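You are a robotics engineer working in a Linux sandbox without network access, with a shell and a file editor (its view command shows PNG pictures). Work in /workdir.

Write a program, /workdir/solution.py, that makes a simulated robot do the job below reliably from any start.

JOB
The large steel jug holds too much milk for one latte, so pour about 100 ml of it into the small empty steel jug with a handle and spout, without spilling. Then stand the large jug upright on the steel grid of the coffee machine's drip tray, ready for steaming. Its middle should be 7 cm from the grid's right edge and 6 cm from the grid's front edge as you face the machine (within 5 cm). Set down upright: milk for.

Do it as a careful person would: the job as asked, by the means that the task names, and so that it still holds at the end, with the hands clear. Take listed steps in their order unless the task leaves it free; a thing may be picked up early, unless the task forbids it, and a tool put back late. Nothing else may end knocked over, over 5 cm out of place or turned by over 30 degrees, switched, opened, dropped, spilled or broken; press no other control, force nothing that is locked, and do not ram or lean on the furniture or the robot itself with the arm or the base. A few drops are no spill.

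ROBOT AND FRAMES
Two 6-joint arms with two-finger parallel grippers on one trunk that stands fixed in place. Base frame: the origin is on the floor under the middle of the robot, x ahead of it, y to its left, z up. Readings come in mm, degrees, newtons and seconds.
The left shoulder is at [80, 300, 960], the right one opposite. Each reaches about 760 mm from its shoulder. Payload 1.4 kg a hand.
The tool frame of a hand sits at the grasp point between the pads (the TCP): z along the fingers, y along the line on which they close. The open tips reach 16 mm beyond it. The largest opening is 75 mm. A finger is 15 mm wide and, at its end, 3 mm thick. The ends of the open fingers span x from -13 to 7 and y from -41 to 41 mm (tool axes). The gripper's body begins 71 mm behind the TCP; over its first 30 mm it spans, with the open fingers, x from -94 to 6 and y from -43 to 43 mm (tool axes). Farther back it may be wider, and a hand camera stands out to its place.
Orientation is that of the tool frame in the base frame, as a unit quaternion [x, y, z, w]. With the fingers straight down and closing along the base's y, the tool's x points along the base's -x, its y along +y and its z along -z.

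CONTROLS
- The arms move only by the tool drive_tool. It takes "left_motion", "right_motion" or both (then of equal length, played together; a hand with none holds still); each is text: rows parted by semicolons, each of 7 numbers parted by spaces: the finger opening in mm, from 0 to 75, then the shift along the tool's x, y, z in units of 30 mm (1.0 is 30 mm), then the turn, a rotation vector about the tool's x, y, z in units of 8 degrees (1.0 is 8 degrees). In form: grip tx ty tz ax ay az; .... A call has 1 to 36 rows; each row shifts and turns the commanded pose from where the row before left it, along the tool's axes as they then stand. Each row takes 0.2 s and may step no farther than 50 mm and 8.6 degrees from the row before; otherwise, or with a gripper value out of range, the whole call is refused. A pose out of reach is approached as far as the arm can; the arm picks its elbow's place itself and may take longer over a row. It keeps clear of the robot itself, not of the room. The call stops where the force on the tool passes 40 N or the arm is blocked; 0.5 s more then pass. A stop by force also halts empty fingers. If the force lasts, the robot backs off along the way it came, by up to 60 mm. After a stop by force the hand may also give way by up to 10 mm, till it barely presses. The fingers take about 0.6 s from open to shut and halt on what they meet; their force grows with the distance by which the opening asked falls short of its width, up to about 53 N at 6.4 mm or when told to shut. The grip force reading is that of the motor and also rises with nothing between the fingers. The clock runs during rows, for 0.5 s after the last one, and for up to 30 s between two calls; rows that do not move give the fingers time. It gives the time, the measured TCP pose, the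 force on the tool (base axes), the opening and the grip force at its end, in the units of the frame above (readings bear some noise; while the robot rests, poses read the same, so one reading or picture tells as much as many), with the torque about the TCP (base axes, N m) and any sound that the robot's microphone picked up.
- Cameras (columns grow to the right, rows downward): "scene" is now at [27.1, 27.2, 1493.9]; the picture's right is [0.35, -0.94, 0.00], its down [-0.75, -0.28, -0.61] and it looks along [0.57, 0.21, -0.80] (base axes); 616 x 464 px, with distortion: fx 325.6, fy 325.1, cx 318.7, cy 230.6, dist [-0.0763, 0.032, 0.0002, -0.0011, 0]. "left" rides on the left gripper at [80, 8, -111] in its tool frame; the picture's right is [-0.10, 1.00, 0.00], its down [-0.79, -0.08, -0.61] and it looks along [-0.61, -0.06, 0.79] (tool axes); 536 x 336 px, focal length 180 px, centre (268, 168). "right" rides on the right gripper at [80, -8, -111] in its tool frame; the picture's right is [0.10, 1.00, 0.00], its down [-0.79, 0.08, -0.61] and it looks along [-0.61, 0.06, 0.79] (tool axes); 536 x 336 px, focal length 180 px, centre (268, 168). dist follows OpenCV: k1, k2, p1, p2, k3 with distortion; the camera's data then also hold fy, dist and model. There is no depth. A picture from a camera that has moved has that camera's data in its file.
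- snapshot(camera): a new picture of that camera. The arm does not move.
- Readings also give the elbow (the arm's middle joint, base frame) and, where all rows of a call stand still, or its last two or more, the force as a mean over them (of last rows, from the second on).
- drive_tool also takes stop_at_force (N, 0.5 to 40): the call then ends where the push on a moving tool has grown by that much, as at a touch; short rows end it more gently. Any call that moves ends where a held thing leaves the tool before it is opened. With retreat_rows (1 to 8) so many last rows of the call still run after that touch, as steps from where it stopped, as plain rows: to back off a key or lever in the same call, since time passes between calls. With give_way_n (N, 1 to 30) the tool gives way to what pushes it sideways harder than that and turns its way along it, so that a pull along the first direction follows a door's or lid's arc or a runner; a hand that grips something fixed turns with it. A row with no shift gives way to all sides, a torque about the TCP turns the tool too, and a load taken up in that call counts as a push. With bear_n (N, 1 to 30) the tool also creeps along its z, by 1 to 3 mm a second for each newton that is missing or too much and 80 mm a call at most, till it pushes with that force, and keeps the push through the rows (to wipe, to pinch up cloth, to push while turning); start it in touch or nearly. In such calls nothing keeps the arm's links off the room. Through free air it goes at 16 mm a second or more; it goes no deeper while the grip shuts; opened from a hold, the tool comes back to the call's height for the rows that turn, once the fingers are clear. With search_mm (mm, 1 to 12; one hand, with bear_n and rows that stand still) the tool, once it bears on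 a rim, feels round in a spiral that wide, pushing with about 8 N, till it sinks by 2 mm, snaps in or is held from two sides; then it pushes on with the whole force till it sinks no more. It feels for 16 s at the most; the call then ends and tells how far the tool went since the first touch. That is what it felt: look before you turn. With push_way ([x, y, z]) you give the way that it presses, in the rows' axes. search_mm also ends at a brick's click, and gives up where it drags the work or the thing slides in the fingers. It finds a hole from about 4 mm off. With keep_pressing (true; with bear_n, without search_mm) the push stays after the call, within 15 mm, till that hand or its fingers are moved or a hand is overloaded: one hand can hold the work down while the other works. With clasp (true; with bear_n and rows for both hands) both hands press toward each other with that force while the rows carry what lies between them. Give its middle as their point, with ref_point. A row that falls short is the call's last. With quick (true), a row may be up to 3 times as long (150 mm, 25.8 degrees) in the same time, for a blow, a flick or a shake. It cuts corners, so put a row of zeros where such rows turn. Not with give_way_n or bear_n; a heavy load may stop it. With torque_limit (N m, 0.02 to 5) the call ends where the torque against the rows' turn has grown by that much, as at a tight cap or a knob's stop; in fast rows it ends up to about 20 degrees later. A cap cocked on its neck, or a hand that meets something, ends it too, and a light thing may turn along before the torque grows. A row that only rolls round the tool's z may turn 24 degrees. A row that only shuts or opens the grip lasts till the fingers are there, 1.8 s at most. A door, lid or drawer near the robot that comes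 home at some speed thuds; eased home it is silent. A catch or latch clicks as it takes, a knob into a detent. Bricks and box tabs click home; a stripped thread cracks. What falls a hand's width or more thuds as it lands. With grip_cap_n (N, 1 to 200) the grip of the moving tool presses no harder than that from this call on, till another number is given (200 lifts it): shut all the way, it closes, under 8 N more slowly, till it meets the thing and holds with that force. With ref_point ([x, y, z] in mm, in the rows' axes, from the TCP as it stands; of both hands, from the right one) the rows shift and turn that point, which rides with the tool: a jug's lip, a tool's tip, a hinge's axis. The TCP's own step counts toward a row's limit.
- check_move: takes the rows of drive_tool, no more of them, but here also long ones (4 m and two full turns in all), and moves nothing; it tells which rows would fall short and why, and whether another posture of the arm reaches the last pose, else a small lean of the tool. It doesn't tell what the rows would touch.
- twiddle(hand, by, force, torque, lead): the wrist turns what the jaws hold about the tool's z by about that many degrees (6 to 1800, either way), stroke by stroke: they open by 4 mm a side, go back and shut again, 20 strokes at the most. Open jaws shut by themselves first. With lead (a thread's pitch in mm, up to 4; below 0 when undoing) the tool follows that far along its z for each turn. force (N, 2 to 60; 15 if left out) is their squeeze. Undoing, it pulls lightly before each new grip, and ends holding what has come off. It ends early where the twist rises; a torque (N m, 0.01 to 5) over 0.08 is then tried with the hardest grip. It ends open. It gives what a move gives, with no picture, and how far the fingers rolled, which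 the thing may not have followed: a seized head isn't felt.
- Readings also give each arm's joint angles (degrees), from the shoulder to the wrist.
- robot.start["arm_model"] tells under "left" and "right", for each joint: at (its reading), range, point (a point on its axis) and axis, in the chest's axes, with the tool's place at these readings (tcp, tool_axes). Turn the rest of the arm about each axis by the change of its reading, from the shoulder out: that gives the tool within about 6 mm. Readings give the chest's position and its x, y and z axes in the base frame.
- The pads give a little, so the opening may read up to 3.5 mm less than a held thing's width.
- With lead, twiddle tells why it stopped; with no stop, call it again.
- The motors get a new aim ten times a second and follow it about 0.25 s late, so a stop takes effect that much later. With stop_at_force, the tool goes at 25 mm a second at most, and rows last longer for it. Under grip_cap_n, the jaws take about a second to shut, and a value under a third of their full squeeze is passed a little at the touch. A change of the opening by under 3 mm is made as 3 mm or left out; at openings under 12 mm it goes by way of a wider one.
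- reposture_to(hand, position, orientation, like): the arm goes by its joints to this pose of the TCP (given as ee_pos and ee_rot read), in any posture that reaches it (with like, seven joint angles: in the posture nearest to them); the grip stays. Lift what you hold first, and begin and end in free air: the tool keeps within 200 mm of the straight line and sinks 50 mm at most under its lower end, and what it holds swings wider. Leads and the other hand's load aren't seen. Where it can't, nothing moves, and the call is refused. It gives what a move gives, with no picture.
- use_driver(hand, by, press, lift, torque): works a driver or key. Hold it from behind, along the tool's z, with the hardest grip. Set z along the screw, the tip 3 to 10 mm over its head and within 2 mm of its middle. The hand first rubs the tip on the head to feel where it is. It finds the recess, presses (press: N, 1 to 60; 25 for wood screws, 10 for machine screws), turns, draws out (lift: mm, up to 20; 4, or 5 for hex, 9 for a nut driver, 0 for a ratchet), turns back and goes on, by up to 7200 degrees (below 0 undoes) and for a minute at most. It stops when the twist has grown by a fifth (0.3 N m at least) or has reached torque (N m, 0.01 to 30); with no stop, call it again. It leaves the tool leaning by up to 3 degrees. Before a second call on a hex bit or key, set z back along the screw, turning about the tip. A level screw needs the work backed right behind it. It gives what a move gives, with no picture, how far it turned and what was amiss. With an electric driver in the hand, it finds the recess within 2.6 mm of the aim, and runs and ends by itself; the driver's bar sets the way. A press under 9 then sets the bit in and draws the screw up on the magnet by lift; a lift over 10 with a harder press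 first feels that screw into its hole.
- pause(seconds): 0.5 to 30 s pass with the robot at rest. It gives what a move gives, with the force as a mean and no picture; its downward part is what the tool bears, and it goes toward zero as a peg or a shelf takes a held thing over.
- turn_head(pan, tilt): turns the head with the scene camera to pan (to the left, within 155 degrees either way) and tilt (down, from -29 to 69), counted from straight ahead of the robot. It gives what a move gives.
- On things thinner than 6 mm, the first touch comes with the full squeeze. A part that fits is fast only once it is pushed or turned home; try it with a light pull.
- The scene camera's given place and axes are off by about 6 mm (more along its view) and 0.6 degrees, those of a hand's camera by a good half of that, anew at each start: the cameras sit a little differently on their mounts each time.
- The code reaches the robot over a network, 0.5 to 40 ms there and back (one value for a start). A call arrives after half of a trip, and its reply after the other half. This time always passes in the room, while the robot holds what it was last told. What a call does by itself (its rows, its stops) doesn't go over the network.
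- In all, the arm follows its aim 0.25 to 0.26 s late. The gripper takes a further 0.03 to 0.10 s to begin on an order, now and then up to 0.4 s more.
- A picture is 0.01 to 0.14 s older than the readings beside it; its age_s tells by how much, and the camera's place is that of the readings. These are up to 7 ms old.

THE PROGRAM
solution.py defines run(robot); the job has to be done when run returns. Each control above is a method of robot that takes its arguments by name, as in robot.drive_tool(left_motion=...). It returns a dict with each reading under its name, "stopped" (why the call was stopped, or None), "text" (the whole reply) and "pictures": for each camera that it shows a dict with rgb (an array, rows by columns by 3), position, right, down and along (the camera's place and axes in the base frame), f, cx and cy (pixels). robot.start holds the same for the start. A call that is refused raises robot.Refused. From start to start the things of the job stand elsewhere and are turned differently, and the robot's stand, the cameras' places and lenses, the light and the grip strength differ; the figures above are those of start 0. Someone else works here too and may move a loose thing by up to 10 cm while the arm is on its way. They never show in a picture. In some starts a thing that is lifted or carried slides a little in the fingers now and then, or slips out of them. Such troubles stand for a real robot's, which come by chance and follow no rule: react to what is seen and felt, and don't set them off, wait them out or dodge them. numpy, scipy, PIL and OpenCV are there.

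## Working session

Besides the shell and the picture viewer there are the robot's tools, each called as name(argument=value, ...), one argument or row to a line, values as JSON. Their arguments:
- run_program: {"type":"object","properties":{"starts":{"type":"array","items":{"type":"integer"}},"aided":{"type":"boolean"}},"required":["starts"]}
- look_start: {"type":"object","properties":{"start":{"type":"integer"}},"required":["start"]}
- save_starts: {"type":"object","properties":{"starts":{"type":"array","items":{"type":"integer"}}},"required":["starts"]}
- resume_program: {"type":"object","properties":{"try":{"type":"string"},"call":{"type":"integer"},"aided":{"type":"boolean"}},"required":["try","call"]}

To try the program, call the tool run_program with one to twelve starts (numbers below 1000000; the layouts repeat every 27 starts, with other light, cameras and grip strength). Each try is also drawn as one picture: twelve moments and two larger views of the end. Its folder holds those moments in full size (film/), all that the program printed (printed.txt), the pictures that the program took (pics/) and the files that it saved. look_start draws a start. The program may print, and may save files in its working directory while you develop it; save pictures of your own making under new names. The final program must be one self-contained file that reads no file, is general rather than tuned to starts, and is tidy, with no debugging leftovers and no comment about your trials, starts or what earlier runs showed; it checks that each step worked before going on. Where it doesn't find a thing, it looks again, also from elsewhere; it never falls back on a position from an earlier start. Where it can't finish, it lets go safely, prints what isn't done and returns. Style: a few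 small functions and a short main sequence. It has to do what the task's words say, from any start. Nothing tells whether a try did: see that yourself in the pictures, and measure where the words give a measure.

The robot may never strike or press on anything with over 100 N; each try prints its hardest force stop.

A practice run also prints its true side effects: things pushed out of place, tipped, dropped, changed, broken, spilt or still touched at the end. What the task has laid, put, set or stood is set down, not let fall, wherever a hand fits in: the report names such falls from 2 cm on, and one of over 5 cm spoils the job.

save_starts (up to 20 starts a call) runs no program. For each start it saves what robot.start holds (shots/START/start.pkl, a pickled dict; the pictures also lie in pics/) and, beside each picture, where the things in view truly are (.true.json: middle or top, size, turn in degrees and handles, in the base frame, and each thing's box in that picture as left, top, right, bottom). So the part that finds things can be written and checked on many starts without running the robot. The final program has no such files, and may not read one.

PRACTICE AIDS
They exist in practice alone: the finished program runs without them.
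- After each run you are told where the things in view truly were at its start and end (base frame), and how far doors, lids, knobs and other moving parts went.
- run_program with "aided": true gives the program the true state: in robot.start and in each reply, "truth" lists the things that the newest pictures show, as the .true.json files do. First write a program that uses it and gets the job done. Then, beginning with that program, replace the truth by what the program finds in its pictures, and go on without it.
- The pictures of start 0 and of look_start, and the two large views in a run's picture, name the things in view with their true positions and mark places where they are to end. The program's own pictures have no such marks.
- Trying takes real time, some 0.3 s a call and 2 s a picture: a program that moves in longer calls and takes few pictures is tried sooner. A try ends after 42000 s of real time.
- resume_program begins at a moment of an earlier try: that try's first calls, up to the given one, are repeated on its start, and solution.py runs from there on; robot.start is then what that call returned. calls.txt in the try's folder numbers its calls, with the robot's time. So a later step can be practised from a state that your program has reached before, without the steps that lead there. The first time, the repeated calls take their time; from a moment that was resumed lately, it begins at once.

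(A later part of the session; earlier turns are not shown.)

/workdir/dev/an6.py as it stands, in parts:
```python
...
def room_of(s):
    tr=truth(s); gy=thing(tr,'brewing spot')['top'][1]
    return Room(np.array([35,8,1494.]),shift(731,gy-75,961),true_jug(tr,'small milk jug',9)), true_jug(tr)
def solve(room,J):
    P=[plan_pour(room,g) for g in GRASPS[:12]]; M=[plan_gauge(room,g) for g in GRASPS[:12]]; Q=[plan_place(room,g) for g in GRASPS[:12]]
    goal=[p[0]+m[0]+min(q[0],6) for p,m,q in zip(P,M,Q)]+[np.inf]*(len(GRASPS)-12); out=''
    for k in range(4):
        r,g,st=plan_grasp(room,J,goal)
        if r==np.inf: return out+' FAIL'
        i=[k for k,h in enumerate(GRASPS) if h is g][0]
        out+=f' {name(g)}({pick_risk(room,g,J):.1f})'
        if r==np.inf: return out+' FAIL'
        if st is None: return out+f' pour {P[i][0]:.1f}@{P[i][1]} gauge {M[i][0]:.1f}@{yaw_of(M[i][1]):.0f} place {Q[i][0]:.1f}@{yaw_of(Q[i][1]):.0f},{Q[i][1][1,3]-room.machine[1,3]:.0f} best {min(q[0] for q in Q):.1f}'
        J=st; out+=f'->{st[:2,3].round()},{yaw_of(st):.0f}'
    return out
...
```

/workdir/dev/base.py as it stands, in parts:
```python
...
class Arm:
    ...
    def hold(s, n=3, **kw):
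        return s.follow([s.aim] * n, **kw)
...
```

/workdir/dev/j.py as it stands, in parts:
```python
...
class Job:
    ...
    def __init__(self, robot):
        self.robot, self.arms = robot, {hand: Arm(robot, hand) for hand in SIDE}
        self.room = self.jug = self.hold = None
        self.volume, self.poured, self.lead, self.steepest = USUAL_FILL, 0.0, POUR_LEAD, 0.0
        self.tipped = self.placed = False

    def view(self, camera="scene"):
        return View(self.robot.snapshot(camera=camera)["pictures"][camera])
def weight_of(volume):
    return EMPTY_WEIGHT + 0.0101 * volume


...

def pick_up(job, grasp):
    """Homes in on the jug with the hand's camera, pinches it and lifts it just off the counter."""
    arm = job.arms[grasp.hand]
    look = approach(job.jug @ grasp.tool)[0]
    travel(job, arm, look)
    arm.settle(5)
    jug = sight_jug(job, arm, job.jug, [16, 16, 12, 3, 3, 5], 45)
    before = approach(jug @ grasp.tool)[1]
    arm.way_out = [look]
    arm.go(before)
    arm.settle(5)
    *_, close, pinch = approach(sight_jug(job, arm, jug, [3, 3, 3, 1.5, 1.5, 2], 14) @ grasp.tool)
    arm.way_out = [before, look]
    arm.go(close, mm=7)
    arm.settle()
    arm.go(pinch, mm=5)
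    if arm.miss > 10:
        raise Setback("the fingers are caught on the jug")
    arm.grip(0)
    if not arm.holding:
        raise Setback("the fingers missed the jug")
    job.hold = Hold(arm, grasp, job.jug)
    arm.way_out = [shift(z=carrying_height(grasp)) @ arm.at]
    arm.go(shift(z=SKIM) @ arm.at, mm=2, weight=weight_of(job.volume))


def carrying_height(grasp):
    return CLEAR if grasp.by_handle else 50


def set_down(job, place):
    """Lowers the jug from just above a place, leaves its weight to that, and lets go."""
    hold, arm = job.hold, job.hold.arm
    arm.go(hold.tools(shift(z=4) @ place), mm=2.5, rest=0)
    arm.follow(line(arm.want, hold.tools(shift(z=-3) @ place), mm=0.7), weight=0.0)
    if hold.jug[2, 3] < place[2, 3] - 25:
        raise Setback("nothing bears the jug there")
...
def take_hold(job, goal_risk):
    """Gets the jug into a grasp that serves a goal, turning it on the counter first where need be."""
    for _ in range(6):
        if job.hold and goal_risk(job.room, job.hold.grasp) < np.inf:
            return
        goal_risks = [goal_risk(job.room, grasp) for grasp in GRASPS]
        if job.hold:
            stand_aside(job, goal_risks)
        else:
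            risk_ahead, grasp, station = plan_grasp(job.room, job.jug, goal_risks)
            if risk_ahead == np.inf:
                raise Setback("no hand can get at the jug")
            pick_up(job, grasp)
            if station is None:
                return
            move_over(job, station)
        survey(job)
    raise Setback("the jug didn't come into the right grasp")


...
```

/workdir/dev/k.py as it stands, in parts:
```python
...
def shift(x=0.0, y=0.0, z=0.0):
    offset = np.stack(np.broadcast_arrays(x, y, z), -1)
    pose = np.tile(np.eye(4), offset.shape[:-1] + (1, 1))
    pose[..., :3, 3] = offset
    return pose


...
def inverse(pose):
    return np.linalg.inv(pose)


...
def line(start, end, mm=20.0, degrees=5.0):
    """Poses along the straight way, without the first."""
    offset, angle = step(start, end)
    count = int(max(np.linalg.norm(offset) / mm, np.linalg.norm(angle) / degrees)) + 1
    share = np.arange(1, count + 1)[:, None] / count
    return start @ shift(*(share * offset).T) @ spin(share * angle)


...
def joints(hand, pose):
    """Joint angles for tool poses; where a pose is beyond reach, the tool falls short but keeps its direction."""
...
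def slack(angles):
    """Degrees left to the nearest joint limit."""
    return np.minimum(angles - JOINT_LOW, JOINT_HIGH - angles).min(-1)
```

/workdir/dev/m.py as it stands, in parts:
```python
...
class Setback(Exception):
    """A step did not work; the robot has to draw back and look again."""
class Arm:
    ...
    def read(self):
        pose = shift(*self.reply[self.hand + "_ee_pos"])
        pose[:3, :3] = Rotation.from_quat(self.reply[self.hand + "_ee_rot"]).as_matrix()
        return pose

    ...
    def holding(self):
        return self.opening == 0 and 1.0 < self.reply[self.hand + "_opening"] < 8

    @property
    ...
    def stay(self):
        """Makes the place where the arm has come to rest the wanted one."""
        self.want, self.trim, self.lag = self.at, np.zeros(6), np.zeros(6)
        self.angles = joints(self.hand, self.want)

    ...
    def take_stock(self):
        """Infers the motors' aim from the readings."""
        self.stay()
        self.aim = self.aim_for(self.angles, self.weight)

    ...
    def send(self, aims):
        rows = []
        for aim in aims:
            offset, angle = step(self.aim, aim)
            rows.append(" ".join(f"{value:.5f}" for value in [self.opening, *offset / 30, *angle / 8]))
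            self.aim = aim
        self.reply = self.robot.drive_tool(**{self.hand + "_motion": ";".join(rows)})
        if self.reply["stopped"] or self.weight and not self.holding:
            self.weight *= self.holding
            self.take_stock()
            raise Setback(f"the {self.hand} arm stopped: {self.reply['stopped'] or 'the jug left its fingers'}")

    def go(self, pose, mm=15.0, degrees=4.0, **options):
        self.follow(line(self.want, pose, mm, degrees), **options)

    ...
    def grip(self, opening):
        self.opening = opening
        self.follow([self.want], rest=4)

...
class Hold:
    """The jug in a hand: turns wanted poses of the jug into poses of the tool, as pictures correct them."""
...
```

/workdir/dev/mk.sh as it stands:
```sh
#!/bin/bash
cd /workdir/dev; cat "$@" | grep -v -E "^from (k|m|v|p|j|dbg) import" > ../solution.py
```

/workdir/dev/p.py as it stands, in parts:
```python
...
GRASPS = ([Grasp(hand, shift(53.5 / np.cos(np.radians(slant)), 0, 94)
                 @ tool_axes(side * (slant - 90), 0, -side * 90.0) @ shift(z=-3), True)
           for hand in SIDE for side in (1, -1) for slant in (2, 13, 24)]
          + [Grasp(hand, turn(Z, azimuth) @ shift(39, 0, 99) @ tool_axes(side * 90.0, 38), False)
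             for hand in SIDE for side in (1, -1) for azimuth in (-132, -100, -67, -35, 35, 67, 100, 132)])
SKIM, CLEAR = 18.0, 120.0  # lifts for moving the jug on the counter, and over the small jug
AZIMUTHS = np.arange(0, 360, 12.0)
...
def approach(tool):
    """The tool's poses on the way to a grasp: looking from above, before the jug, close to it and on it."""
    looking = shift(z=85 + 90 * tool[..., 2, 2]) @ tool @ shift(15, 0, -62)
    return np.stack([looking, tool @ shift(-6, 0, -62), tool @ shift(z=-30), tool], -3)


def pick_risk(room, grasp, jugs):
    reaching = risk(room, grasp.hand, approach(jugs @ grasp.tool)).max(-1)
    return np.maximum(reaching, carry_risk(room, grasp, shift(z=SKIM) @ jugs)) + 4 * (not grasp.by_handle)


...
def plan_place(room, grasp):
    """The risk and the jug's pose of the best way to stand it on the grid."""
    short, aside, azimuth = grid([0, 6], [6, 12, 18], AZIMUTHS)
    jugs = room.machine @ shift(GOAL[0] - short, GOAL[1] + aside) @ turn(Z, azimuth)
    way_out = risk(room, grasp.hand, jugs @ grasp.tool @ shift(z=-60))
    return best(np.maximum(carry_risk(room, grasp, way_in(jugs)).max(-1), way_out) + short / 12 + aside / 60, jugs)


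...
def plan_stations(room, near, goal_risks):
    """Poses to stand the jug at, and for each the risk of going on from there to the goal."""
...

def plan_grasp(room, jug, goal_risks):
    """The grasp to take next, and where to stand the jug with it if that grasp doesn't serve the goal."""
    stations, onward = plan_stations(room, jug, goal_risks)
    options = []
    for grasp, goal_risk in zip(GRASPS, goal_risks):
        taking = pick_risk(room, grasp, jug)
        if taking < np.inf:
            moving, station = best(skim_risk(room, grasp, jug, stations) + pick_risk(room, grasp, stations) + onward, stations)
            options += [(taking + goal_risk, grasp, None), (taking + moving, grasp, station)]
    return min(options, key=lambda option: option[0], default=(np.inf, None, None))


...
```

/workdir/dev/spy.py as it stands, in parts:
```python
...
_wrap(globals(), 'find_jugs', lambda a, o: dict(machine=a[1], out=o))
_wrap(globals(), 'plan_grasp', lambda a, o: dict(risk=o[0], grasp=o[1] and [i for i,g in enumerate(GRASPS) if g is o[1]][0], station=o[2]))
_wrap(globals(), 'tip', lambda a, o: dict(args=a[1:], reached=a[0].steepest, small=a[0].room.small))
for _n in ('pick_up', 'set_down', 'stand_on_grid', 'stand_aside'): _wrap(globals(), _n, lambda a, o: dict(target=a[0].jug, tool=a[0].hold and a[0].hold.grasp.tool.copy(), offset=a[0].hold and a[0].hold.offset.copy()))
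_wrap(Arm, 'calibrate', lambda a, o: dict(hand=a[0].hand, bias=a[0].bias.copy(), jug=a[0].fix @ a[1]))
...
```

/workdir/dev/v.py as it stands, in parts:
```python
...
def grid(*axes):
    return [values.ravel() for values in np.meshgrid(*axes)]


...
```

```bash
cd /workdir/dev; python3 - <<'E'
def sub(f,a,b):
    s=open(f).read(); assert s.count(a)==1,(f,a,s.count(a)); open(f,'w').write(s.replace(a,b))
sub('m.py','''        return self.opening == 0 and 1.0 < self.reply[self.hand + "_opening"] < 8
''','''        return self.opening == 0 and self.reply[self.hand + "_opening"] > 1

    @property
    def askew(self):
        """Whether the fingers stand wider than the jug's sheet steel is thick."""
        return self.holding and self.reply[self.hand + "_opening"] > 8
''')
sub('m.py','''        if self.reply["stopped"] or self.weight and not self.holding:
            self.weight *= self.holding
            self.take_stock()
            raise Setback(f"the {self.hand} arm stopped: {self.reply['stopped'] or 'the jug left its fingers'}")
''','''        if self.reply["stopped"]:
            self.weight *= self.holding
            self.take_stock()
            raise Setback(f"the {self.hand} arm stopped: {self.reply['stopped']}")
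        if self.weight and not self.holding:
            self.weight = 0.0
            self.stay()
            raise Setback("the jug has left the fingers")
''')
E
sed -n 1,400p /dev/null; cat /tmp/bash_jobs.1000/9bc8557ba55c/stdout | tail -n +28
```

```text
(no output)
```

```bash
cd /workdir/dev; python3 - <<'E'
def sub(f,a,b):
    s=open(f).read(); assert s.count(a)==1,(f,a,s.count(a)); open(f,'w').write(s.replace(a,b))
sub('j.py','''def pick_up(job, grasp):
    """Homes in on the jug with the hand's camera, pinches it and lifts it just off the counter."""''',
'''def pinch_jug(job, grasp):
    """Homes in on the jug with the hand's camera and pinches it."""''')
sub('j.py','''    before = approach(jug @ grasp.tool)[1]
    arm.way_out = [look]
''','''    _, before, _, pinch = approach(jug @ grasp.tool)
    if slack(joints(arm.hand, np.array([before, pinch]))).min() < 2:
        raise Setback("the jug is out of this hand's reach")
    arm.way_out = [look]
''')
sub('j.py','''    job.hold = Hold(arm, grasp, job.jug)
    arm.way_out = [shift(z=carrying_height(grasp)) @ arm.at]
    arm.go(shift(z=SKIM) @ arm.at, mm=2, weight=weight_of(job.volume))
''','''    job.hold = Hold(arm, grasp, job.jug)


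def lift(job, height):
    """Raises the jug slowly and feels the grip on the way; if the jug swings round in it, it is stood down again."""
    arm = job.hold.arm
    arm.way_out = [shift(z=carrying_height(job.hold.grasp)) @ arm.at]
    for stage in line(arm.at, shift(z=height) @ arm.at, mm=12.5):
        arm.go(stage, mm=2.1, weight=weight_of(job.volume), rest=0)
        if arm.askew:
            arm.grip(0)
        if arm.askew:
            set_down(job, job.jug)
            raise Setback("the jug has swung round in the fingers")
''')
sub('j.py','''        if job.hold and goal_risk(job.room, job.hold.grasp) < np.inf:
            return
''','''        if job.hold and not job.hold.arm.askew and goal_risk(job.room, job.hold.grasp) < np.inf:
            return
''')
sub('j.py','''            risk_ahead, grasp, station = plan_grasp(job.room, job.jug, goal_risks)
            if risk_ahead == np.inf:
                raise Setback("no hand can get at the jug")
            pick_up(job, grasp)
            if station is None:
                return
''','''            risk_ahead, choice, station = plan_grasp(job.room, job.jug, goal_risks, job.misses)
            if risk_ahead == np.inf:
                raise Setback("no hand can get at the jug")
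            job.misses[choice] += 1
            pinch_jug(job, GRASPS[choice])
            job.misses[:] = 0
            lift(job, CLEAR if station is None else SKIM)
            if station is None:
                return
''')
sub('j.py','''        self.tipped = self.placed = False
''','''        self.tipped = self.placed = False
        self.misses = np.zeros(len(GRASPS))  # how often each grasp has failed since the jug was last held
''')
sub('p.py','''def plan_grasp(room, jug, goal_risks):
    """The grasp to take next, and where to stand the jug with it if that grasp doesn't serve the goal."""
    stations, onward = plan_stations(room, jug, goal_risks)
    options = []
    for grasp, goal_risk in zip(GRASPS, goal_risks):
        taking = pick_risk(room, grasp, jug)
''','''def plan_grasp(room, jug, goal_risks, misses):
    """The risk ahead, the number of the next grasp, and where to stand the jug if that one doesn't serve the goal."""
    stations, onward = plan_stations(room, jug, goal_risks)
    options = []
    for index, grasp in enumerate(GRASPS):
        taking = pick_risk(room, grasp, jug) + 1.5 * misses[index] ** 2
''')
sub('p.py','''[(taking + goal_risk, grasp, None), (taking + moving, grasp, station)]''','''[(taking + goal_risks[index], index, None), (taking + moving, index, station)]''')
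sub('spy.py',"grasp=o[1] and [i for i,g in enumerate(GRASPS) if g is o[1]][0]","grasp=o[1]")
sub('spy.py',"('pick_up', 'set_down'","('pinch_jug', 'lift', 'set_down'")
sub('an6.py','''        r,g,st=plan_grasp(room,J,goal)
        if r==np.inf: return out+' FAIL'
        i=[k for k,h in enumerate(GRASPS) if h is g][0]
''','''        r,i,st=plan_grasp(room,J,goal,np.zeros(len(GRASPS)))
        if r==np.inf: return out+' FAIL'
        g=GRASPS[i]
''')
E
grep -l pick_up *.py; sed -i 's/pick_up/pinch_jug/g' lg.py sl.py rel.py seq.py 2>/dev/null; cat lg.py; ./mk.sh k.py v.py p.py m.py j.py spy.py;  cat /tmp/bash_jobs.1000/9bc8557ba55c/stdout | tail -n +28
```

```text
ab.py
sol015.py
x_gr.py
from t import *
import sys
def events(run):
    L=pickle.load(open(run+'/log.pkl','rb')); fs=sorted(f for f in glob.glob(run+'/pics/*.png') if not os.path.basename(f).startswith('000')); k=-1; last=None; inside=0; tr=None
    for e in L:
        c=e['call']
        if c=='snapshot': k+=1; tr=e['r'].get('truth')
        elif 'r' in e and 'left_ee_pos' in e['r']: last=e['r']
        if c=='>find_jugs': inside=1
        if c=='<find_jugs': inside=0
        if inside: continue
        yield e,(fs[k] if k>=0 else None),last,tr
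def tj(tr,name='milk jug'):
    t=[t for t in tr or [] if t['name']==name]
    return f"true {t[0]['centre']} {t[0]['yaw']} {t[0]['tilt']}" if t else ''
def cen(J): return f"{apply(J,[[10.5,0,55]])[0].round()} {yaw_of(J):.0f} {np.degrees(np.arccos(min(1,J[2,2]/np.linalg.norm(J[:3,2])))):.1f}"
if __name__=='__main__':
  for run in sys.argv[1:]:
    print('==',run); G={}
    for e,f,m,tr in events('../runs/'+run):
        c=e['call']; n=f and os.path.basename(f)[:5]
        if c=='<fit' and e['shape']!='machine_outline': print(n,e['shape'][:4],f"m {e['match']:.2f} d",(mid(e['pose'])-mid(e['guess'])).round(),rv(inverse(e['guess'])@e['pose']).round(),cen(e['pose']),tj(tr) if e['shape'][0]=='b' else '')
        if c=='<find_jugs': print(n,'survey',[f'{cen(J)} m {s:.2f}' for J,s in e['out']],tj(tr))
        if c=='<calibrate': print('   bias',e['hand'],e['bias'],cen(e['jug']),tj(tr))
        if c=='<milk_volume': print(n,'MILK %.0f %.3f'%e['out'])
        if c=='<plan_grasp': print('plan %.1f'%e['risk'],e['grasp'],e['station'] is not None and cen(e['station']))
        if c=='<tip': print('tip',np.round(e['args'],1),'reached %.1f'%e['reached'])
        if c in('>set_down','>stand_on_grid','>stand_aside'): print(c)
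        if c=='drive_tool':
            r=e['r']; h=[k for k in e['kw'] if 'motion' in k][0][:-7]
            if r['stopped'] or any('reach' in k or 'sound' in k for k in r): print('STOP',r['clock'],r['stopped'],[(k,r[k]) for k in r if 'reach' in k or 'sound' in k],r[h+'_ee_pos'],r[h+'_joint angles'])
            rows=e['kw'][h+'_motion'].split(';')
            g=float(rows[0].split()[0])
            if g!=G.get(h,42): G[h]=g; print('shut' if g==0 else 'open',r['clock'],r[h+'_opening'],tj(r.get('truth')))
0 0.02 [429. -24.] -177  l-0(1.0)->[480.  96.],-72 r-2(1.3)->[420.  96.],24 l+0(0.6) pour 1.1@96.0 gauge 0.3@12 place 1.3@120,82 best 1.3
0 0.024 [431. -23.] -176  l-0(1.0)->[480.  97.],-72 r-1(0.7)->[420.  97.],12 l+1(0.6) pour 1.1@84.0 gauge 0.3@12 place 2.0@108,88 best 1.3
0 0.005 [424. -26.] 179  l-0(0.9)->[480.  94.],-72 r-2(1.3)->[420.  94.],24 l+0(1.0) pour 1.1@96.0 gauge 0.3@12 place 1.0@120,82 best 1.0
1 0.035 [ 416. -183.] 140  rrim39(4.2)->[ 480. -363.],72 l+0(1.0) pour 1.1@60.0 gauge 0.3@12 place inf@0,76 best 1.1
1 0.045 [ 420. -186.] 143  rrim39(4.2)->[ 480. -366.],72 l+0(1.5) pour 1.1@60.0 gauge 0.3@12 place inf@0,76 best 1.2
2 -0.007 [558.   2.] -147  rrim34(4.3)->[480.  62.],168 r+1(0.4)->[ 480. -178.],60 l+0(0.4) pour 1.1@60.0 gauge 0.3@12 place 1.0@120,82 best 1.0
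2 -0.021 [551.   9.] -152  lrim20(4.2)->[480.   9.],156 r+2(0.7)->[ 480. -171.],48 l+0(0.3) pour 1.2@60.0 gauge 0.3@12 place 1.0@120,82 best 1.0
2 0.026 [576.  -6.] -148  rrim34(4.4)->[480.  54.],168 r+1(0.5)->[ 480. -186.],60 l+0(0.4) pour 1.2@60.0 gauge 0.3@12 place 1.6@120,82 best 1.4
2 -0.003 [560.  -5.] -150  rrim34(4.2)->[480.  55.],168 r+1(0.5)->[ 480. -185.],60 l+0(0.4) pour 1.2@60.0 gauge 0.3@12 place 1.0@120,82 best 1.0
2 0.04 [583.   9.] -151  lrim20(4.2)->[480.   9.],156 r+2(0.7)->[ 480. -171.],48 l+0(0.3) pour 1.2@60.0 gauge 0.3@12 place 1.9@120,88 best 1.6
2 0.035 [580.   2.] -148  lrim20(4.2)->[480.   2.],144 r+2(0.8)->[ 480. -178.],48 l+0(0.3) pour 1.2@60.0 gauge 0.3@12 place 1.8@120,88 best 1.5
4 0.041 [561.  -4.] -136  l-1(0.5)->[480. 176.],-60 r-0(0.4) pour 1.1@336.0 gauge 0.3@-12 place inf@0,76 best 1.7
4 0.038 [560. -17.] -135  l-1(0.5)->[480. 163.],-60 r-0(0.4) pour 1.0@324.0 gauge 0.3@-12 place inf@0,76 best 1.7
4 -0.003 [539.   8.] -134  l-1(0.6)->[480. 128.],-60 r-2(0.7)->[ 420. -112.],0 l+0(0.4) pour 1.2@72.0 gauge 0.3@12 place 1.0@120,82 best 1.0
4 -0.022 [530.  -5.] -133  l-1(0.6)->[480. 115.],-60 r-2(0.5)->[ 480. -125.],0 l+0(0.5) pour 1.2@72.0 gauge 0.3@12 place 1.0@120,82 best 1.0
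4 -0.017 [532.   7.] -141  l-1(1.0)->[480. 127.],-60 r-2(0.6)->[ 420. -113.],0 l+0(0.5) pour 1.2@72.0 gauge 0.3@12 place 1.0@120,82 best 1.0
4 0.004 [543.  -2.] -133  l-2(1.0)->[480. 118.],-60 r-2(0.5)->[ 480. -122.],0 l+0(0.5) pour 1.2@72.0 gauge 0.3@12 place 1.0@120,82 best 1.0
7 0.019 [480. -30.] -143  l-2(0.7)->[480.  90.],-60 r-2(0.6)->[420. -90.],0 l+0(0.5) pour 1.1@96.0 gauge 0.3@12 place 1.1@120,82 best 1.1
7 -0.025 [461. -29.] -141  l-2(0.8)->[480.  91.],-60 r-2(0.6)->[420. -89.],0 l+0(0.5) pour 1.1@84.0 gauge 0.3@12 place 1.0@120,82 best 1.0
7 0.001 [473. -33.] -142  l-2(0.7)->[480.  87.],-60 r-2(0.6)->[420. -93.],0 l+0(0.5) pour 1.1@96.0 gauge 0.3@12 place 1.0@120,82 best 1.0
7 -0.011 [468. -35.] -139  l-2(0.8)->[480.  85.],-60 r-2(0.6)->[420. -95.],0 l+0(0.4) pour 1.1@84.0 gauge 0.3@12 place 1.0@120,82 best 1.0
7 0.024 [483. -39.] -146  l-2(0.6)->[480.  81.],-60 r-2(0.6)->[420. -99.],0 l+0(0.4) pour 1.1@96.0 gauge 0.3@12 place 1.3@120,82 best 1.3
7 -0.023 [462. -52.] -138  l-2(0.7)->[480. 128.],-60 r-2(0.7)->[ 420. -112.],0 l+0(0.4) pour 1.1@84.0 gauge 0.3@12 place 1.0@120,82 best 1.0
8 -0.002 [499. -30.] -120  l-2(0.6)->[480.  90.],-60 r-2(0.6)->[ 420. -150.],-12 l+0(0.9) pour 1.1@72.0 gauge 0.3@12 place 1.1@120,82 best 1.1
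8 -0.001 [499. -45.] -128  l-2(0.6)->[480.  75.],-60 r-2(0.6)->[ 420. -165.],-12 l+0(0.8) pour 1.1@72.0 gauge 0.3@12 place 1.4@120,88 best 1.3
8 0.018 [508. -38.] -122  l-2(0.5)->[480.  82.],-60 r-2(0.6)->[420.  82.],24 l+0(1.2) pour 1.1@72.0 gauge 0.3@12 place 1.8@108,82 best 1.4
8 0.015 [507. -37.] -124  l-2(0.5)->[480.  83.],-60 r-1(0.6) pour 1.0@312.0 gauge 0.3@-12 place inf@0,76 best 1.4
8 -0.013 [494. -32.] -124  l-2(0.6)->[480.  88.],-60 r-2(0.6)->[ 420. -152.],-12 l+0(0.9) pour 1.1@72.0 gauge 0.3@12 place 1.0@120,82 best 1.0
8 0.004 [502. -30.] -122  l-2(0.6)->[480.  90.],-60 r-2(0.6)->[ 420. -150.],-12 l+0(0.9) pour 1.1@72.0 gauge 0.3@12 place 1.3@120,82 best 1.2
11 -0.016 [449. -91.] -50  r-0(1.0) pour 1.0@312.0 gauge 0.3@-12 place inf@0,76 best 1.1
11 0.009 [ 459. -101.] -42  r-0(0.6) pour 1.0@312.0 gauge 0.3@-12 place inf@0,76 best 1.4
11 -0.022 [447. -90.] -42  r-0(0.7) pour 1.0@312.0 gauge 0.3@-12 place inf@0,76 best 1.0
11 0.017 [ 463. -107.] -51  r-0(0.9) pour 1.0@312.0 gauge 0.3@-12 place inf@0,76 best 1.7
11 0.042 [473. -89.] -43  r-0(0.6) pour 1.0@312.0 gauge 0.3@-12 place inf@0,76 best 3.0
11 0.031 [469. -99.] -42  r-0(0.6) pour 1.0@312.0 gauge 0.3@-12 place inf@0,76 best 2.1
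13 0.036 [ 511. -348.] 18  r+2(1.0)->[ 480. -288.],36 l+2(0.3) pour 1.3@84.0 gauge 0.3@0 place inf@0,76 best 1.1
13 0.026 [ 506. -349.] 24  r+2(0.5)->[ 480. -289.],36 l+2(0.3)->[ 420. -109.],-24 r-0(0.8) pour 1.1@300.0 gauge 0.3@-12 place 2.0@-132,88 best 1.0
13 0.004 [ 496. -359.] 23  r+2(0.5)->[ 480. -299.],36 l+2(0.3)->[420. -59.],-24 r-0(0.4) pour 1.1@288.0 gauge 0.3@-12 place 1.3@-132,88 best 1.0
13 -0.008 [ 490. -334.] 20  r+2(1.1)->[ 480. -334.],36 l+2(0.5)->[420. -94.],-24 r-0(0.6) pour 1.1@300.0 gauge 0.3@-12 place 1.4@-132,88 best 1.0
13 0.019 [ 503. -359.] 23  r+2(0.5)->[ 480. -299.],36 l+2(0.3)->[420. -59.],-24 r-0(0.4) pour 1.1@288.0 gauge 0.3@-12 place 1.6@-132,88 best 1.0
13 0.02 [ 503. -351.] 21  r+2(0.7)->[ 480. -291.],36 l+2(0.3)->[ 420. -111.],-24 r-0(0.8) pour 1.1@300.0 gauge 0.3@-12 place 1.7@-132,88 best 1.0
19 0.038 [583.  60.] 99  l+0(0.5) pour 1.2@72.0 gauge 0.3@12 place inf@0,76 best inf
20 0.038 [ 575. -150.] -95  r-0(0.9) pour 1.2@300.0 gauge 0.3@-12 place inf@0,76 best 2.6
20 0.041 [ 576. -156.] -98  r-0(0.9) pour 1.2@300.0 gauge 0.3@-12 place inf@0,76 best inf
21 0.03 [496. -34.] -103  r-0(0.9)->[480. -34.],-24 r-2(0.5)->[420. -34.],12 l+0(0.3) pour 1.1@96.0 gauge 0.3@12 place 2.2@108,88 best 1.9
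21 -0.01 [478. -46.] -100  r-0(1.2) pour 1.2@300.0 gauge 0.3@-12 place inf@0,76 best 1.3
21 -0.014 [476. -33.] -102  r-0(1.1) pour 1.2@300.0 gauge 0.3@-12 place inf@0,76 best 1.1
21 0.002 [483. -44.] -101  r-0(1.1) pour 1.4@300.0 gauge 0.3@-12 place inf@0,76 best 1.3
21 -0.015 [476. -50.] -106  r-0(1.2) pour 1.1@300.0 gauge 0.3@-12 place inf@0,76 best 1.2
23 0.03 [446.  12.] -81  r-1(1.2) pour 1.1@336.0 gauge 0.3@-12 place inf@0,76 best 1.3
23 0.02 [442.   5.] -82  r-1(1.3) pour 1.1@336.0 gauge 0.3@-12 place inf@0,76 best 1.2
24 -0.002 [441.  52.] -164  l-0(1.7)->[480. 112.],-72 r-1(0.7)->[420. 112.],12 l+1(0.8) pour 1.1@96.0 gauge 0.3@12 place 1.4@120,76 best 1.0
24 0.041 [459.  51.] -162  l-1(1.5)->[480. 111.],-60 r-2(0.5)->[420. 111.],24 l+0(0.8) pour 1.1@96.0 gauge 0.3@12 place 1.2@120,82 best 1.2
24 0.004 [444.  67.] -166  l-0(1.6)->[480. 127.],-72 r-1(0.8)->[420.   7.],0 l+1(0.5) pour 1.1@96.0 gauge 0.3@12 place 1.4@120,76 best 1.0
24 0.02 [450.  71.] -166  l-0(1.5)->[480. 131.],-72 r-1(0.9)->[420.  71.],12 l+1(0.4) pour 1.1@96.0 gauge 0.3@12 place 1.4@120,76 best 1.0
24 -0.015 [436.  63.] -162  l-1(1.8)->[480. 123.],-60 r-2(0.6)->[420.  63.],24 l+0(0.4) pour 1.1@96.0 gauge 0.3@12 place 1.0@120,82 best 1.0
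24 0.032 [455.  59.] -160  l-1(1.1)->[480. 119.],-60 r-2(0.5)->[420.  -1.],12 l+0(0.4) pour 1.1@96.0 gauge 0.3@12 place 1.0@120,82 best 1.0
26 0.009 [ 529. -102.] -169  l-1(0.4)->[480.  78.],-72 r-2(0.9)->[420.  78.],24 l+0(0.8) pour 1.1@84.0 gauge 0.3@12 place 1.1@120,82 best 1.1
26 -0.024 [513. -85.] -176  l-1(1.5)->[480.  95.],-72 r-2(1.3)->[420. -25.],12 l+1(0.5) pour 1.1@84.0 gauge 0.3@12 place 1.6@108,82 best 1.0
26 0.027 [ 537. -110.] -171  l-1(0.5)->[480. 130.],-60 r-2(0.7)->[420.  70.],24 l+0(0.5) pour 1.1@84.0 gauge 0.3@12 place 1.6@120,82 best 1.4
26 0.02 [534. -96.] -172  l-1(0.6)->[480.  84.],-72 r-2(0.9)->[420.  84.],24 l+0(0.6) pour 1.1@84.0 gauge 0.3@12 place 1.2@120,82 best 1.2
26 0.043 [545. -97.] -174  l-1(0.9)->[480. 143.],-60 r-2(0.9)->[420.  83.],24 l+0(0.5) pour 1.1@84.0 gauge 0.3@12 place 1.9@108,82 best 1.8
26 0.008 [528. -88.] -171  l-1(0.6)->[480.  92.],-72 r-2(1.2)->[420.  92.],24 l+0(0.8) pour 1.1@84.0 gauge 0.3@12 place 1.0@120,82 best 1.0
```

```bash
cd /workdir/dev; python3 - <<'E'
def sub(f,a,b):
    s=open(f).read(); assert s.count(a)==1,(f,a,s.count(a)); open(f,'w').write(s.replace(a,b))
sub('p.py','grid([0, 6], [6, 12, 18], AZIMUTHS)','grid([0, 6, 12, 20], [6, 12, 18], AZIMUTHS)')
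sub('p.py','+ short / 12 + aside / 60','+ (short / 8) ** 2 + aside / 60')
E
cat > an7.py <<'E'
from an6 import *
np.set_printoptions(suppress=True,precision=1,linewidth=200)
room,J=room_of(0)
for y in (-3,47,97,-253):
  for dy in (-15,15):
    out=f'{y+dy}'
    for dx in (0,15,25,35,45):
        r=room._replace(machine=shift(731+dx,y+dy,961),small=shift(400,600,900))
        q=min((plan_place(r,g) for g in GRASPS[:12]),key=lambda a:a[0]); out+=f' | {dx}: {q[0]:.1f} {(inverse(r.machine)@q[1])[:2,3]}'
    print(out)
E
python3 an7.py; ./mk.sh k.py v.py p.py m.py j.py spy.py
```

```text
-18 | 0: 1.3 [60. 88.] | 15: 1.9 [54. 88.] | 25: 3.8 [48. 88.] | 35: 8.0 [40. 88.] | 45: inf [60. 76.]
12 | 0: 1.2 [60. 82.] | 15: 1.4 [60. 88.] | 25: 2.0 [54. 88.] | 35: 3.9 [48. 88.] | 45: 8.2 [40. 88.]
32 | 0: 1.0 [60. 82.] | 15: 1.3 [60. 88.] | 25: 1.7 [60. 88.] | 35: 2.6 [54. 88.] | 45: 7.4 [40. 88.]
62 | 0: 1.0 [60. 82.] | 15: 1.1 [60. 82.] | 25: 1.4 [60. 88.] | 35: 1.9 [54. 88.] | 45: 3.7 [48. 88.]
82 | 0: 1.0 [60. 82.] | 15: 1.0 [60. 82.] | 25: 1.2 [60. 82.] | 35: 1.7 [60. 88.] | 45: 2.7 [54. 88.]
112 | 0: 1.0 [60. 82.] | 15: 1.0 [60. 82.] | 25: 1.1 [60. 82.] | 35: 1.4 [60. 82.] | 45: 2.1 [54. 88.]
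-268 | 0: 1.0 [60. 82.] | 15: 1.0 [60. 82.] | 25: 1.0 [60. 76.] | 35: 1.3 [60. 76.] | 45: 1.8 [54. 76.]
-238 | 0: 1.0 [60. 82.] | 15: 1.0 [60. 76.] | 25: 1.1 [60. 76.] | 35: 1.4 [54. 76.] | 45: 2.8 [54. 76.]
```

resume_program(
  try="015_start11",
  call=1,
  aided=true,
)

```text
start 11: the program ran to its end; ended at 236 s after 98 calls; force stops 0; side effects: none; picture: runs/036_start11/film.png
truly, at the start (base frame, mm): milk jug middle [463.0, -100.0, 955.0], turned -46.0 degrees; small milk jug middle [500.0, 172.0, 945.0], turned 152.0 degrees; brewing spot top [792.0, 72.0, 961.0], turned -90.0 degrees; top coffee cabinet drawer middle [555.0, 50.0, 771.0], slid to 0.0 (shut 0.0, open 475.0); tumbler middle [735.0, 360.0, 946.0], turned -90.0 degrees
truly, at the end (base frame, mm): milk jug middle [777.0, 72.0, 1016.0], turned -134.0 degrees; small milk jug middle [500.0, 172.0, 945.0], turned 152.0 degrees
truly, parts that move: top coffee cabinet drawer slides from 0 (shut) to 475 (open) mm: 0 at the start, 0 to 0 on the way, 0 at the end; steam wand turns from 0 (shut) to 45 (open) degrees: -0 at the start, -0 to -0 on the way, -0 at the end; two-cup button slides from 0 (shut) to 2 (open) mm: -0 at the start, -0 to -0 on the way, -0 at the end; one-cup button slides from 0 (shut) to 2 (open) mm: -0 at the start, -0 to -0 on the way, -0 at the end; program button slides from 0 (shut) to 2 (open) mm: -0 at the start, -0 to -0 on the way, -0 at the end; steam dial turns from 0 (shut) to 60 (open) degrees: 0 at the start, 0 to 0 on the way, 0 at the end; dose dial turns from 0 (shut) to 60 (open) degrees: 60 at the start, 60 to 60 on the way, 60 at the end; second coffee cabinet drawer slides from 0 (shut) to 475 (open) mm: 0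 at the start, 0 to 0 on the way, 0 at the end
Poured so far: 72 ml
Poured so far: 100 ml
Done: about 100 ml are poured, and the large jug stands on the grid.
no peek
```

run_program(
  starts=[3,5,7,8,9,10],
  aided=true,
)

```text
start 3: the program ran to its end; ended at 247 s after 100 calls; force stops 0; side effects: none; picture: runs/037_start3/film.png
truly, at the start (base frame, mm): milk jug middle [576.0, -39.0, 955.0], turned 131.0 degrees; small milk jug middle [416.0, 138.0, 945.0], turned -48.0 degrees; brewing spot top [792.0, 122.0, 961.0], turned -90.0 degrees; top coffee cabinet drawer middle [555.0, 100.0, 771.0], slid to 0.0 (shut 0.0, open 475.0)
truly, at the end (base frame, mm): milk jug middle [778.0, 135.0, 1016.0], turned 120.0 degrees; small milk jug middle [416.0, 138.0, 945.0], turned -48.0 degrees; brewing spot top [792.0, 122.0, 961.0], turned -90.0 degrees; steam wand middle [757.0, 53.0, 1097.0], turned to -0.0 degrees (shut 0.0, open 45.0); one-cup button middle [749.0, 105.0, 1180.0], slid to -0.0 (shut 0.0, open 2.0); two-cup button middle [749.0, 74.0, 1180.0], slid to -0.0 (shut 0.0, open 2.0); dose dial middle [743.0, 181.0, 1176.0], turned to 60.0 degrees (shut 0.0, open 60.0); grind button middle [746.0, 224.0, 1168.0], slid to -0.0 (shut 0.0, open 2.0); drip tray middle [774.0, 181.0, 935.0], turned -90.0 degrees; top coffee cabinet drawer middle [555.0, 100.0, 771.0], slid to 0.0 (shut 0.0, open 475.0); drip grid middle [790.0, 181.0, 959.0], turned -90.0 degrees; steam dial middle [818.0, 24.0, 1185.0], turned to 0.0 degrees (shut 0.0, open 60.0); dosing cup middle [807.0, 251.0, 1001.0], turned -90.0 degrees; espresso cup middle [835.0, 75.0, 1263.0], turned -150.0 degrees; tumbler middle [735.0, 410.0, 946.0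], turned -90.0 degrees; espresso machine middle [871.0, 181.0, 1080.0], turned -90.0 degrees
truly, parts that move: top coffee cabinet drawer slides from 0 (shut) to 475 (open) mm: 0 at the start, 0 to 0 on the way, 0 at the end; steam wand turns from 0 (shut) to 45 (open) degrees: -0 at the start, -0 to -0 on the way, -0 at the end; two-cup button slides from 0 (shut) to 2 (open) mm: -0 at the start, -0 to -0 on the way, -0 at the end; one-cup button slides from 0 (shut) to 2 (open) mm: -0 at the start, -0 to -0 on the way, -0 at the end; program button slides from 0 (shut) to 2 (open) mm: -0 at the start, -0 to -0 on the way, -0 at the end; steam dial turns from 0 (shut) to 60 (open) degrees: 0 at the start, 0 to 0 on the way, 0 at the end; dose dial turns from 0 (shut) to 60 (open) degrees: 60 at the start, 60 to 60 on the way, 60 at the end; grind button slides from 0 (shut) to 2 (open) mm: -0 at the start, -0 to -0 on the way, -0 at the end
Poured so far: 52 ml
Poured so far: 87 ml
Poured so far: 113 ml
Done: about 113 ml are poured, and the large jug stands on the grid.
PEEK 0.22 121 0.17

start 5: the program ran to its end; ended at 222 s after 89 calls; force stops 0; side effects: none; picture: runs/037_start5/film.png
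truly, at the start (base frame, mm): milk jug middle [608.0, 108.0, 955.0], turned 84.0 degrees; small milk jug middle [392.0, 268.0, 945.0], turned 96.0 degrees; brewing spot top [792.0, 122.0, 961.0], turned -90.0 degrees; top coffee cabinet drawer middle [555.0, 100.0, 771.0], slid to 0.0 (shut 0.0, open 475.0)
truly, at the end (base frame, mm): milk jug middle [772.0, 131.0, 1016.0], turned 119.0 degrees; small milk jug middle [392.0, 268.0, 945.0], turned 96.0 degrees; grind button middle [746.0, 224.0, 1168.0], slid to -0.0 (shut 0.0, open 2.0); dose dial middle [743.0, 181.0, 1176.0], turned to 60.0 degrees (shut 0.0, open 60.0); power button middle [752.0, 224.0, 1192.0], slid to -0.0 (shut 0.0, open 2.0); program button middle [749.0, 136.0, 1180.0], slid to -0.0 (shut 0.0, open 2.0); drip tray middle [774.0, 181.0, 935.0], turned -90.0 degrees; one-cup button middle [749.0, 105.0, 1180.0], slid to -0.0 (shut 0.0, open 2.0); tumbler middle [735.0, 410.0, 946.0], turned -90.0 degrees; dosing cup middle [807.0, 251.0, 1001.0], turned -90.0 degrees; two-cup button middle [749.0, 74.0, 1180.0], slid to -0.0 (shut 0.0, open 2.0); drip grid middle [790.0, 181.0, 959.0], turned -90.0 degrees; steam wand middle [757.0, 53.0, 1097.0], turned to -0.0 degrees (shut 0.0, open 45.0); top coffee cabinet drawer middle [555.0, 100.0, 771.0], slid to 0.0 (shut 0.0, open 475.0); steam dial middle [818.0, 24.0, 1185.0], turned to 0.0 degrees (shut 0.0, open 60.0); espresso machine middle [871.0, 181.0, 1080.0], turned -90.0 degrees
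truly, parts that move: top coffee cabinet drawer slides from 0 (shut) to 475 (open) mm: 0 at the start, 0 to 0 on the way, 0 at the end; steam wand turns from 0 (shut) to 45 (open) degrees: -0 at the start, -0 to -0 on the way, -0 at the end; dose dial turns from 0 (shut) to 60 (open) degrees: 60 at the start, 60 to 60 on the way, 60 at the end; program button slides from 0 (shut) to 2 (open) mm: -0 at the start, -0 to -0 on the way, -0 at the end; one-cup button slides from 0 (shut) to 2 (open) mm: -0 at the start, -0 to -0 on the way, -0 at the end; two-cup button slides from 0 (shut) to 2 (open) mm: -0 at the start, -0 to -0 on the way, -0 at the end; grind button slides from 0 (shut) to 2 (open) mm: -0 at the start, -0 to -0 on the way, -0 at the end; power button slides from 0 (shut) to 2 (open) mm: -0 at the start, -0 to -0 on the way, -0 at the end
Poured so far: 37 ml
Poured so far: 95 ml
Done: about 95 ml are poured, and the large jug stands on the grid.
PEEK 0.28 231 0.03

start 7: the program ran to its end; ended at 276 s after 111 calls; force stops 0; side effects: none; picture: runs/037_start7/film.png
truly, at the start (base frame, mm): milk jug middle [464.0, -48.0, 955.0], turned -141.0 degrees; small milk jug middle [478.0, 305.0, 945.0], turned 135.0 degrees; brewing spot top [792.0, 122.0, 961.0], turned -90.0 degrees; top coffee cabinet drawer middle [555.0, 100.0, 771.0], slid to 0.0 (shut 0.0, open 475.0)
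truly, at the end (base frame, mm): milk jug middle [776.0, 139.0, 1016.0], turned 120.0 degrees; small milk jug middle [478.0, 305.0, 945.0], turned 135.0 degrees
truly, parts that move: top coffee cabinet drawer slides from 0 (shut) to 475 (open) mm: 0 at the start, 0 to 0 on the way, 0 at the end; steam wand turns from 0 (shut) to 45 (open) degrees: -0 at the start, -0 to -0 on the way, -0 at the end; two-cup button slides from 0 (shut) to 2 (open) mm: -0 at the start, -0 to -0 on the way, -0 at the end; one-cup button slides from 0 (shut) to 2 (open) mm: -0 at the start, -0 to -0 on the way, -0 at the end; program button slides from 0 (shut) to 2 (open) mm: -0 at the start, -0 to -0 on the way, -0 at the end; dose dial turns from 0 (shut) to 60 (open) degrees: 60 at the start, 60 to 60 on the way, 60 at the end; grind button slides from 0 (shut) to 2 (open) mm: -0 at the start, -0 to -0 on the way, -0 at the end; steam dial turns from 0 (shut) to 60 (open) degrees: 0 at the start, 0 to 0 on the way, 0 at the end
Poured so far: 64 ml
Poured so far: 99 ml
Done: about 99 ml are poured, and the large jug stands on the grid.
no peek

start 8: the program ran to its end; ended at 296 s after 137 calls; force stops 0; side effects: milk jug tipped; spilled 212 ml or g; milk jug was dropped, not set down; something was spilt; picture: runs/037_start8/film.png
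truly, at the start (base frame, mm): milk jug middle [494.0, -53.0, 955.0], turned -124.0 degrees; small milk jug middle [545.0, 187.0, 945.0], turned 112.0 degrees; brewing spot top [792.0, 72.0, 961.0], turned -90.0 degrees; top coffee cabinet drawer middle [555.0, 50.0, 771.0], slid to 0.0 (shut 0.0, open 475.0); tumbler middle [735.0, 360.0, 946.0], turned -90.0 degrees
truly, at the end (base frame, mm): milk jug middle [203.0, -340.0, 38.0], turned 156.0 degrees; small milk jug middle [545.0, 187.0, 945.0], turned 112.0 degrees; brewing spot top [792.0, 72.0, 961.0], turned -90.0 degrees
truly, parts that move: top coffee cabinet drawer slides from 0 (shut) to 475 (open) mm: 0 at the start, 0 to 0 on the way, 0 at the end; steam wand turns from 0 (shut) to 45 (open) degrees: -0 at the start, -0 to -0 on the way, -0 at the end; two-cup button slides from 0 (shut) to 2 (open) mm: -0 at the start, -0 to -0 on the way, -0 at the end; one-cup button slides from 0 (shut) to 2 (open) mm: -0 at the start, -0 to -0 on the way, -0 at the end; program button slides from 0 (shut) to 2 (open) mm: -0 at the start, -0 to -0 on the way, -0 at the end; dose dial turns from 0 (shut) to 60 (open) degrees: 60 at the start, 60 to 60 on the way, 60 at the end; grind button slides from 0 (shut) to 2 (open) mm: -0 at the start, -0 to -0 on the way, -0 at the end; power button slides from 0 (shut) to 2 (open) mm: -0 at the start, -0 to -0 on the way, -0 at the end
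Looking again: the jug has swung round in the fingers
Looking again: the two jugs and the coffee machine aren't all in sight
Looking again: the two jugs and the coffee machine aren't all in sight
Looking again: the two jugs and the coffee machine aren't all in sight
Looking again: the two jugs and the coffee machine aren't all in sight
Looking again: the two jugs and the coffee machine aren't all in sight
Looking again: the two jugs and the coffee machine aren't all in sight
Looking again: the two jugs and the coffee machine aren't all in sight
Not done: only about 0 of 100 ml are poured.
Not done: the large jug isn't seen standing on the grid.

start 9: the program ran to its end; ended at 253 s after 113 calls; force stops 0; side effects: none; picture: runs/037_start9/film.png
truly, at the start (base frame, mm): milk jug middle [525.0, -37.0, 955.0], turned -20.0 degrees; small milk jug middle [560.0, 351.0, 945.0], turned -125.0 degrees; brewing spot top [792.0, 122.0, 961.0], turned -90.0 degrees; top coffee cabinet drawer middle [555.0, 100.0, 771.0], slid to 0.0 (shut 0.0, open 475.0)
truly, at the end (base frame, mm): milk jug middle [480.0, 547.0, 955.0], turned 86.0 degrees; small milk jug middle [560.0, 351.0, 945.0], turned -125.0 degrees; brewing spot top [792.0, 122.0, 961.0], turned -90.0 degrees
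truly, parts that move: top coffee cabinet drawer slides from 0 (shut) to 475 (open) mm: 0 at the start, 0 to 0 on the way, 0 at the end; steam wand turns from 0 (shut) to 45 (open) degrees: -0 at the start, -0 to -0 on the way, -0 at the end; two-cup button slides from 0 (shut) to 2 (open) mm: -0 at the start, -0 to -0 on the way, -0 at the end; one-cup button slides from 0 (shut) to 2 (open) mm: -0 at the start, -0 to -0 on the way, -0 at the end; program button slides from 0 (shut) to 2 (open) mm: -0 at the start, -0 to -0 on the way, -0 at the end; dose dial turns from 0 (shut) to 60 (open) degrees: 60 at the start, 60 to 60 on the way, 60 at the end; steam dial turns from 0 (shut) to 60 (open) degrees: 0 at the start, 0 to 0 on the way, 0 at the end; grind button slides from 0 (shut) to 2 (open) mm: -0 at the start, -0 to -0 on the way, -0 at the end
Looking again: the two jugs and the coffee machine aren't all in sight
Looking again: no hand can get at the jug
Looking again: no hand can get at the jug
Looking again: no hand can get at the jug
Looking again: no hand can get at the jug
Looking again: no hand can get at the jug
Looking again: the two jugs and the coffee machine aren't all in sight
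Looking again: the two jugs and the coffee machine aren't all in sight
Not done: only about 0 of 100 ml are poured.
Not done: the large jug isn't seen standing on the grid.

start 10: the program ran to its end; ended at 268 s after 109 calls; force stops 0; side effects: spilled 9 ml or g; something was spilt; picture: runs/037_start10/film.png
truly, at the start (base frame, mm): milk jug middle [484.0, 56.0, 955.0], turned 165.0 degrees; small milk jug middle [429.0, 294.0, 945.0], turned -79.0 degrees; brewing spot top [792.0, 122.0, 961.0], turned -90.0 degrees; top coffee cabinet drawer middle [555.0, 100.0, 771.0], slid to 0.0 (shut 0.0, open 475.0)
truly, at the end (base frame, mm): milk jug middle [781.0, 139.0, 1016.0], turned 101.0 degrees; small milk jug middle [429.0, 294.0, 945.0], turned -79.0 degrees; brewing spot top [792.0, 122.0, 961.0], turned -90.0 degrees; tumbler middle [735.0, 410.0, 946.0], turned -90.0 degrees; grind button middle [746.0, 224.0, 1168.0], slid to -0.0 (shut 0.0, open 2.0); power button middle [752.0, 224.0, 1192.0], slid to -0.0 (shut 0.0, open 2.0); portafilter middle [691.0, 650.0, 930.0], turned -90.0 degrees; dose dial middle [743.0, 181.0, 1176.0], turned to 60.0 degrees (shut 0.0, open 60.0)
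truly, parts that move: top coffee cabinet drawer slides from 0 (shut) to 475 (open) mm: 0 at the start, 0 to 0 on the way, 0 at the end; steam wand turns from 0 (shut) to 45 (open) degrees: -0 at the start, -0 to -0 on the way, -0 at the end; two-cup button slides from 0 (shut) to 2 (open) mm: -0 at the start, -0 to -0 on the way, -0 at the end; one-cup button slides from 0 (shut) to 2 (open) mm: -0 at the start, -0 to -0 on the way, -0 at the end; program button slides from 0 (shut) to 2 (open) mm: -0 at the start, -0 to -0 on the way, -0 at the end; dose dial turns from 0 (shut) to 60 (open) degrees: 60 at the start, 60 to 60 on the way, 60 at the end; grind button slides from 0 (shut) to 2 (open) mm: -0 at the start, -0 to -0 on the way, -0 at the end; steam dial turns from 0 (shut) to 60 (open) degrees: 0 at the start, 0 to 0 on the way, 0 at the end
Looking again: the jug isn't where it stood
Poured so far: 41 ml
Poured so far: 93 ml
Done: about 93 ml are poured, and the large jug stands on the grid.
peek failed something holds the left arm back
```

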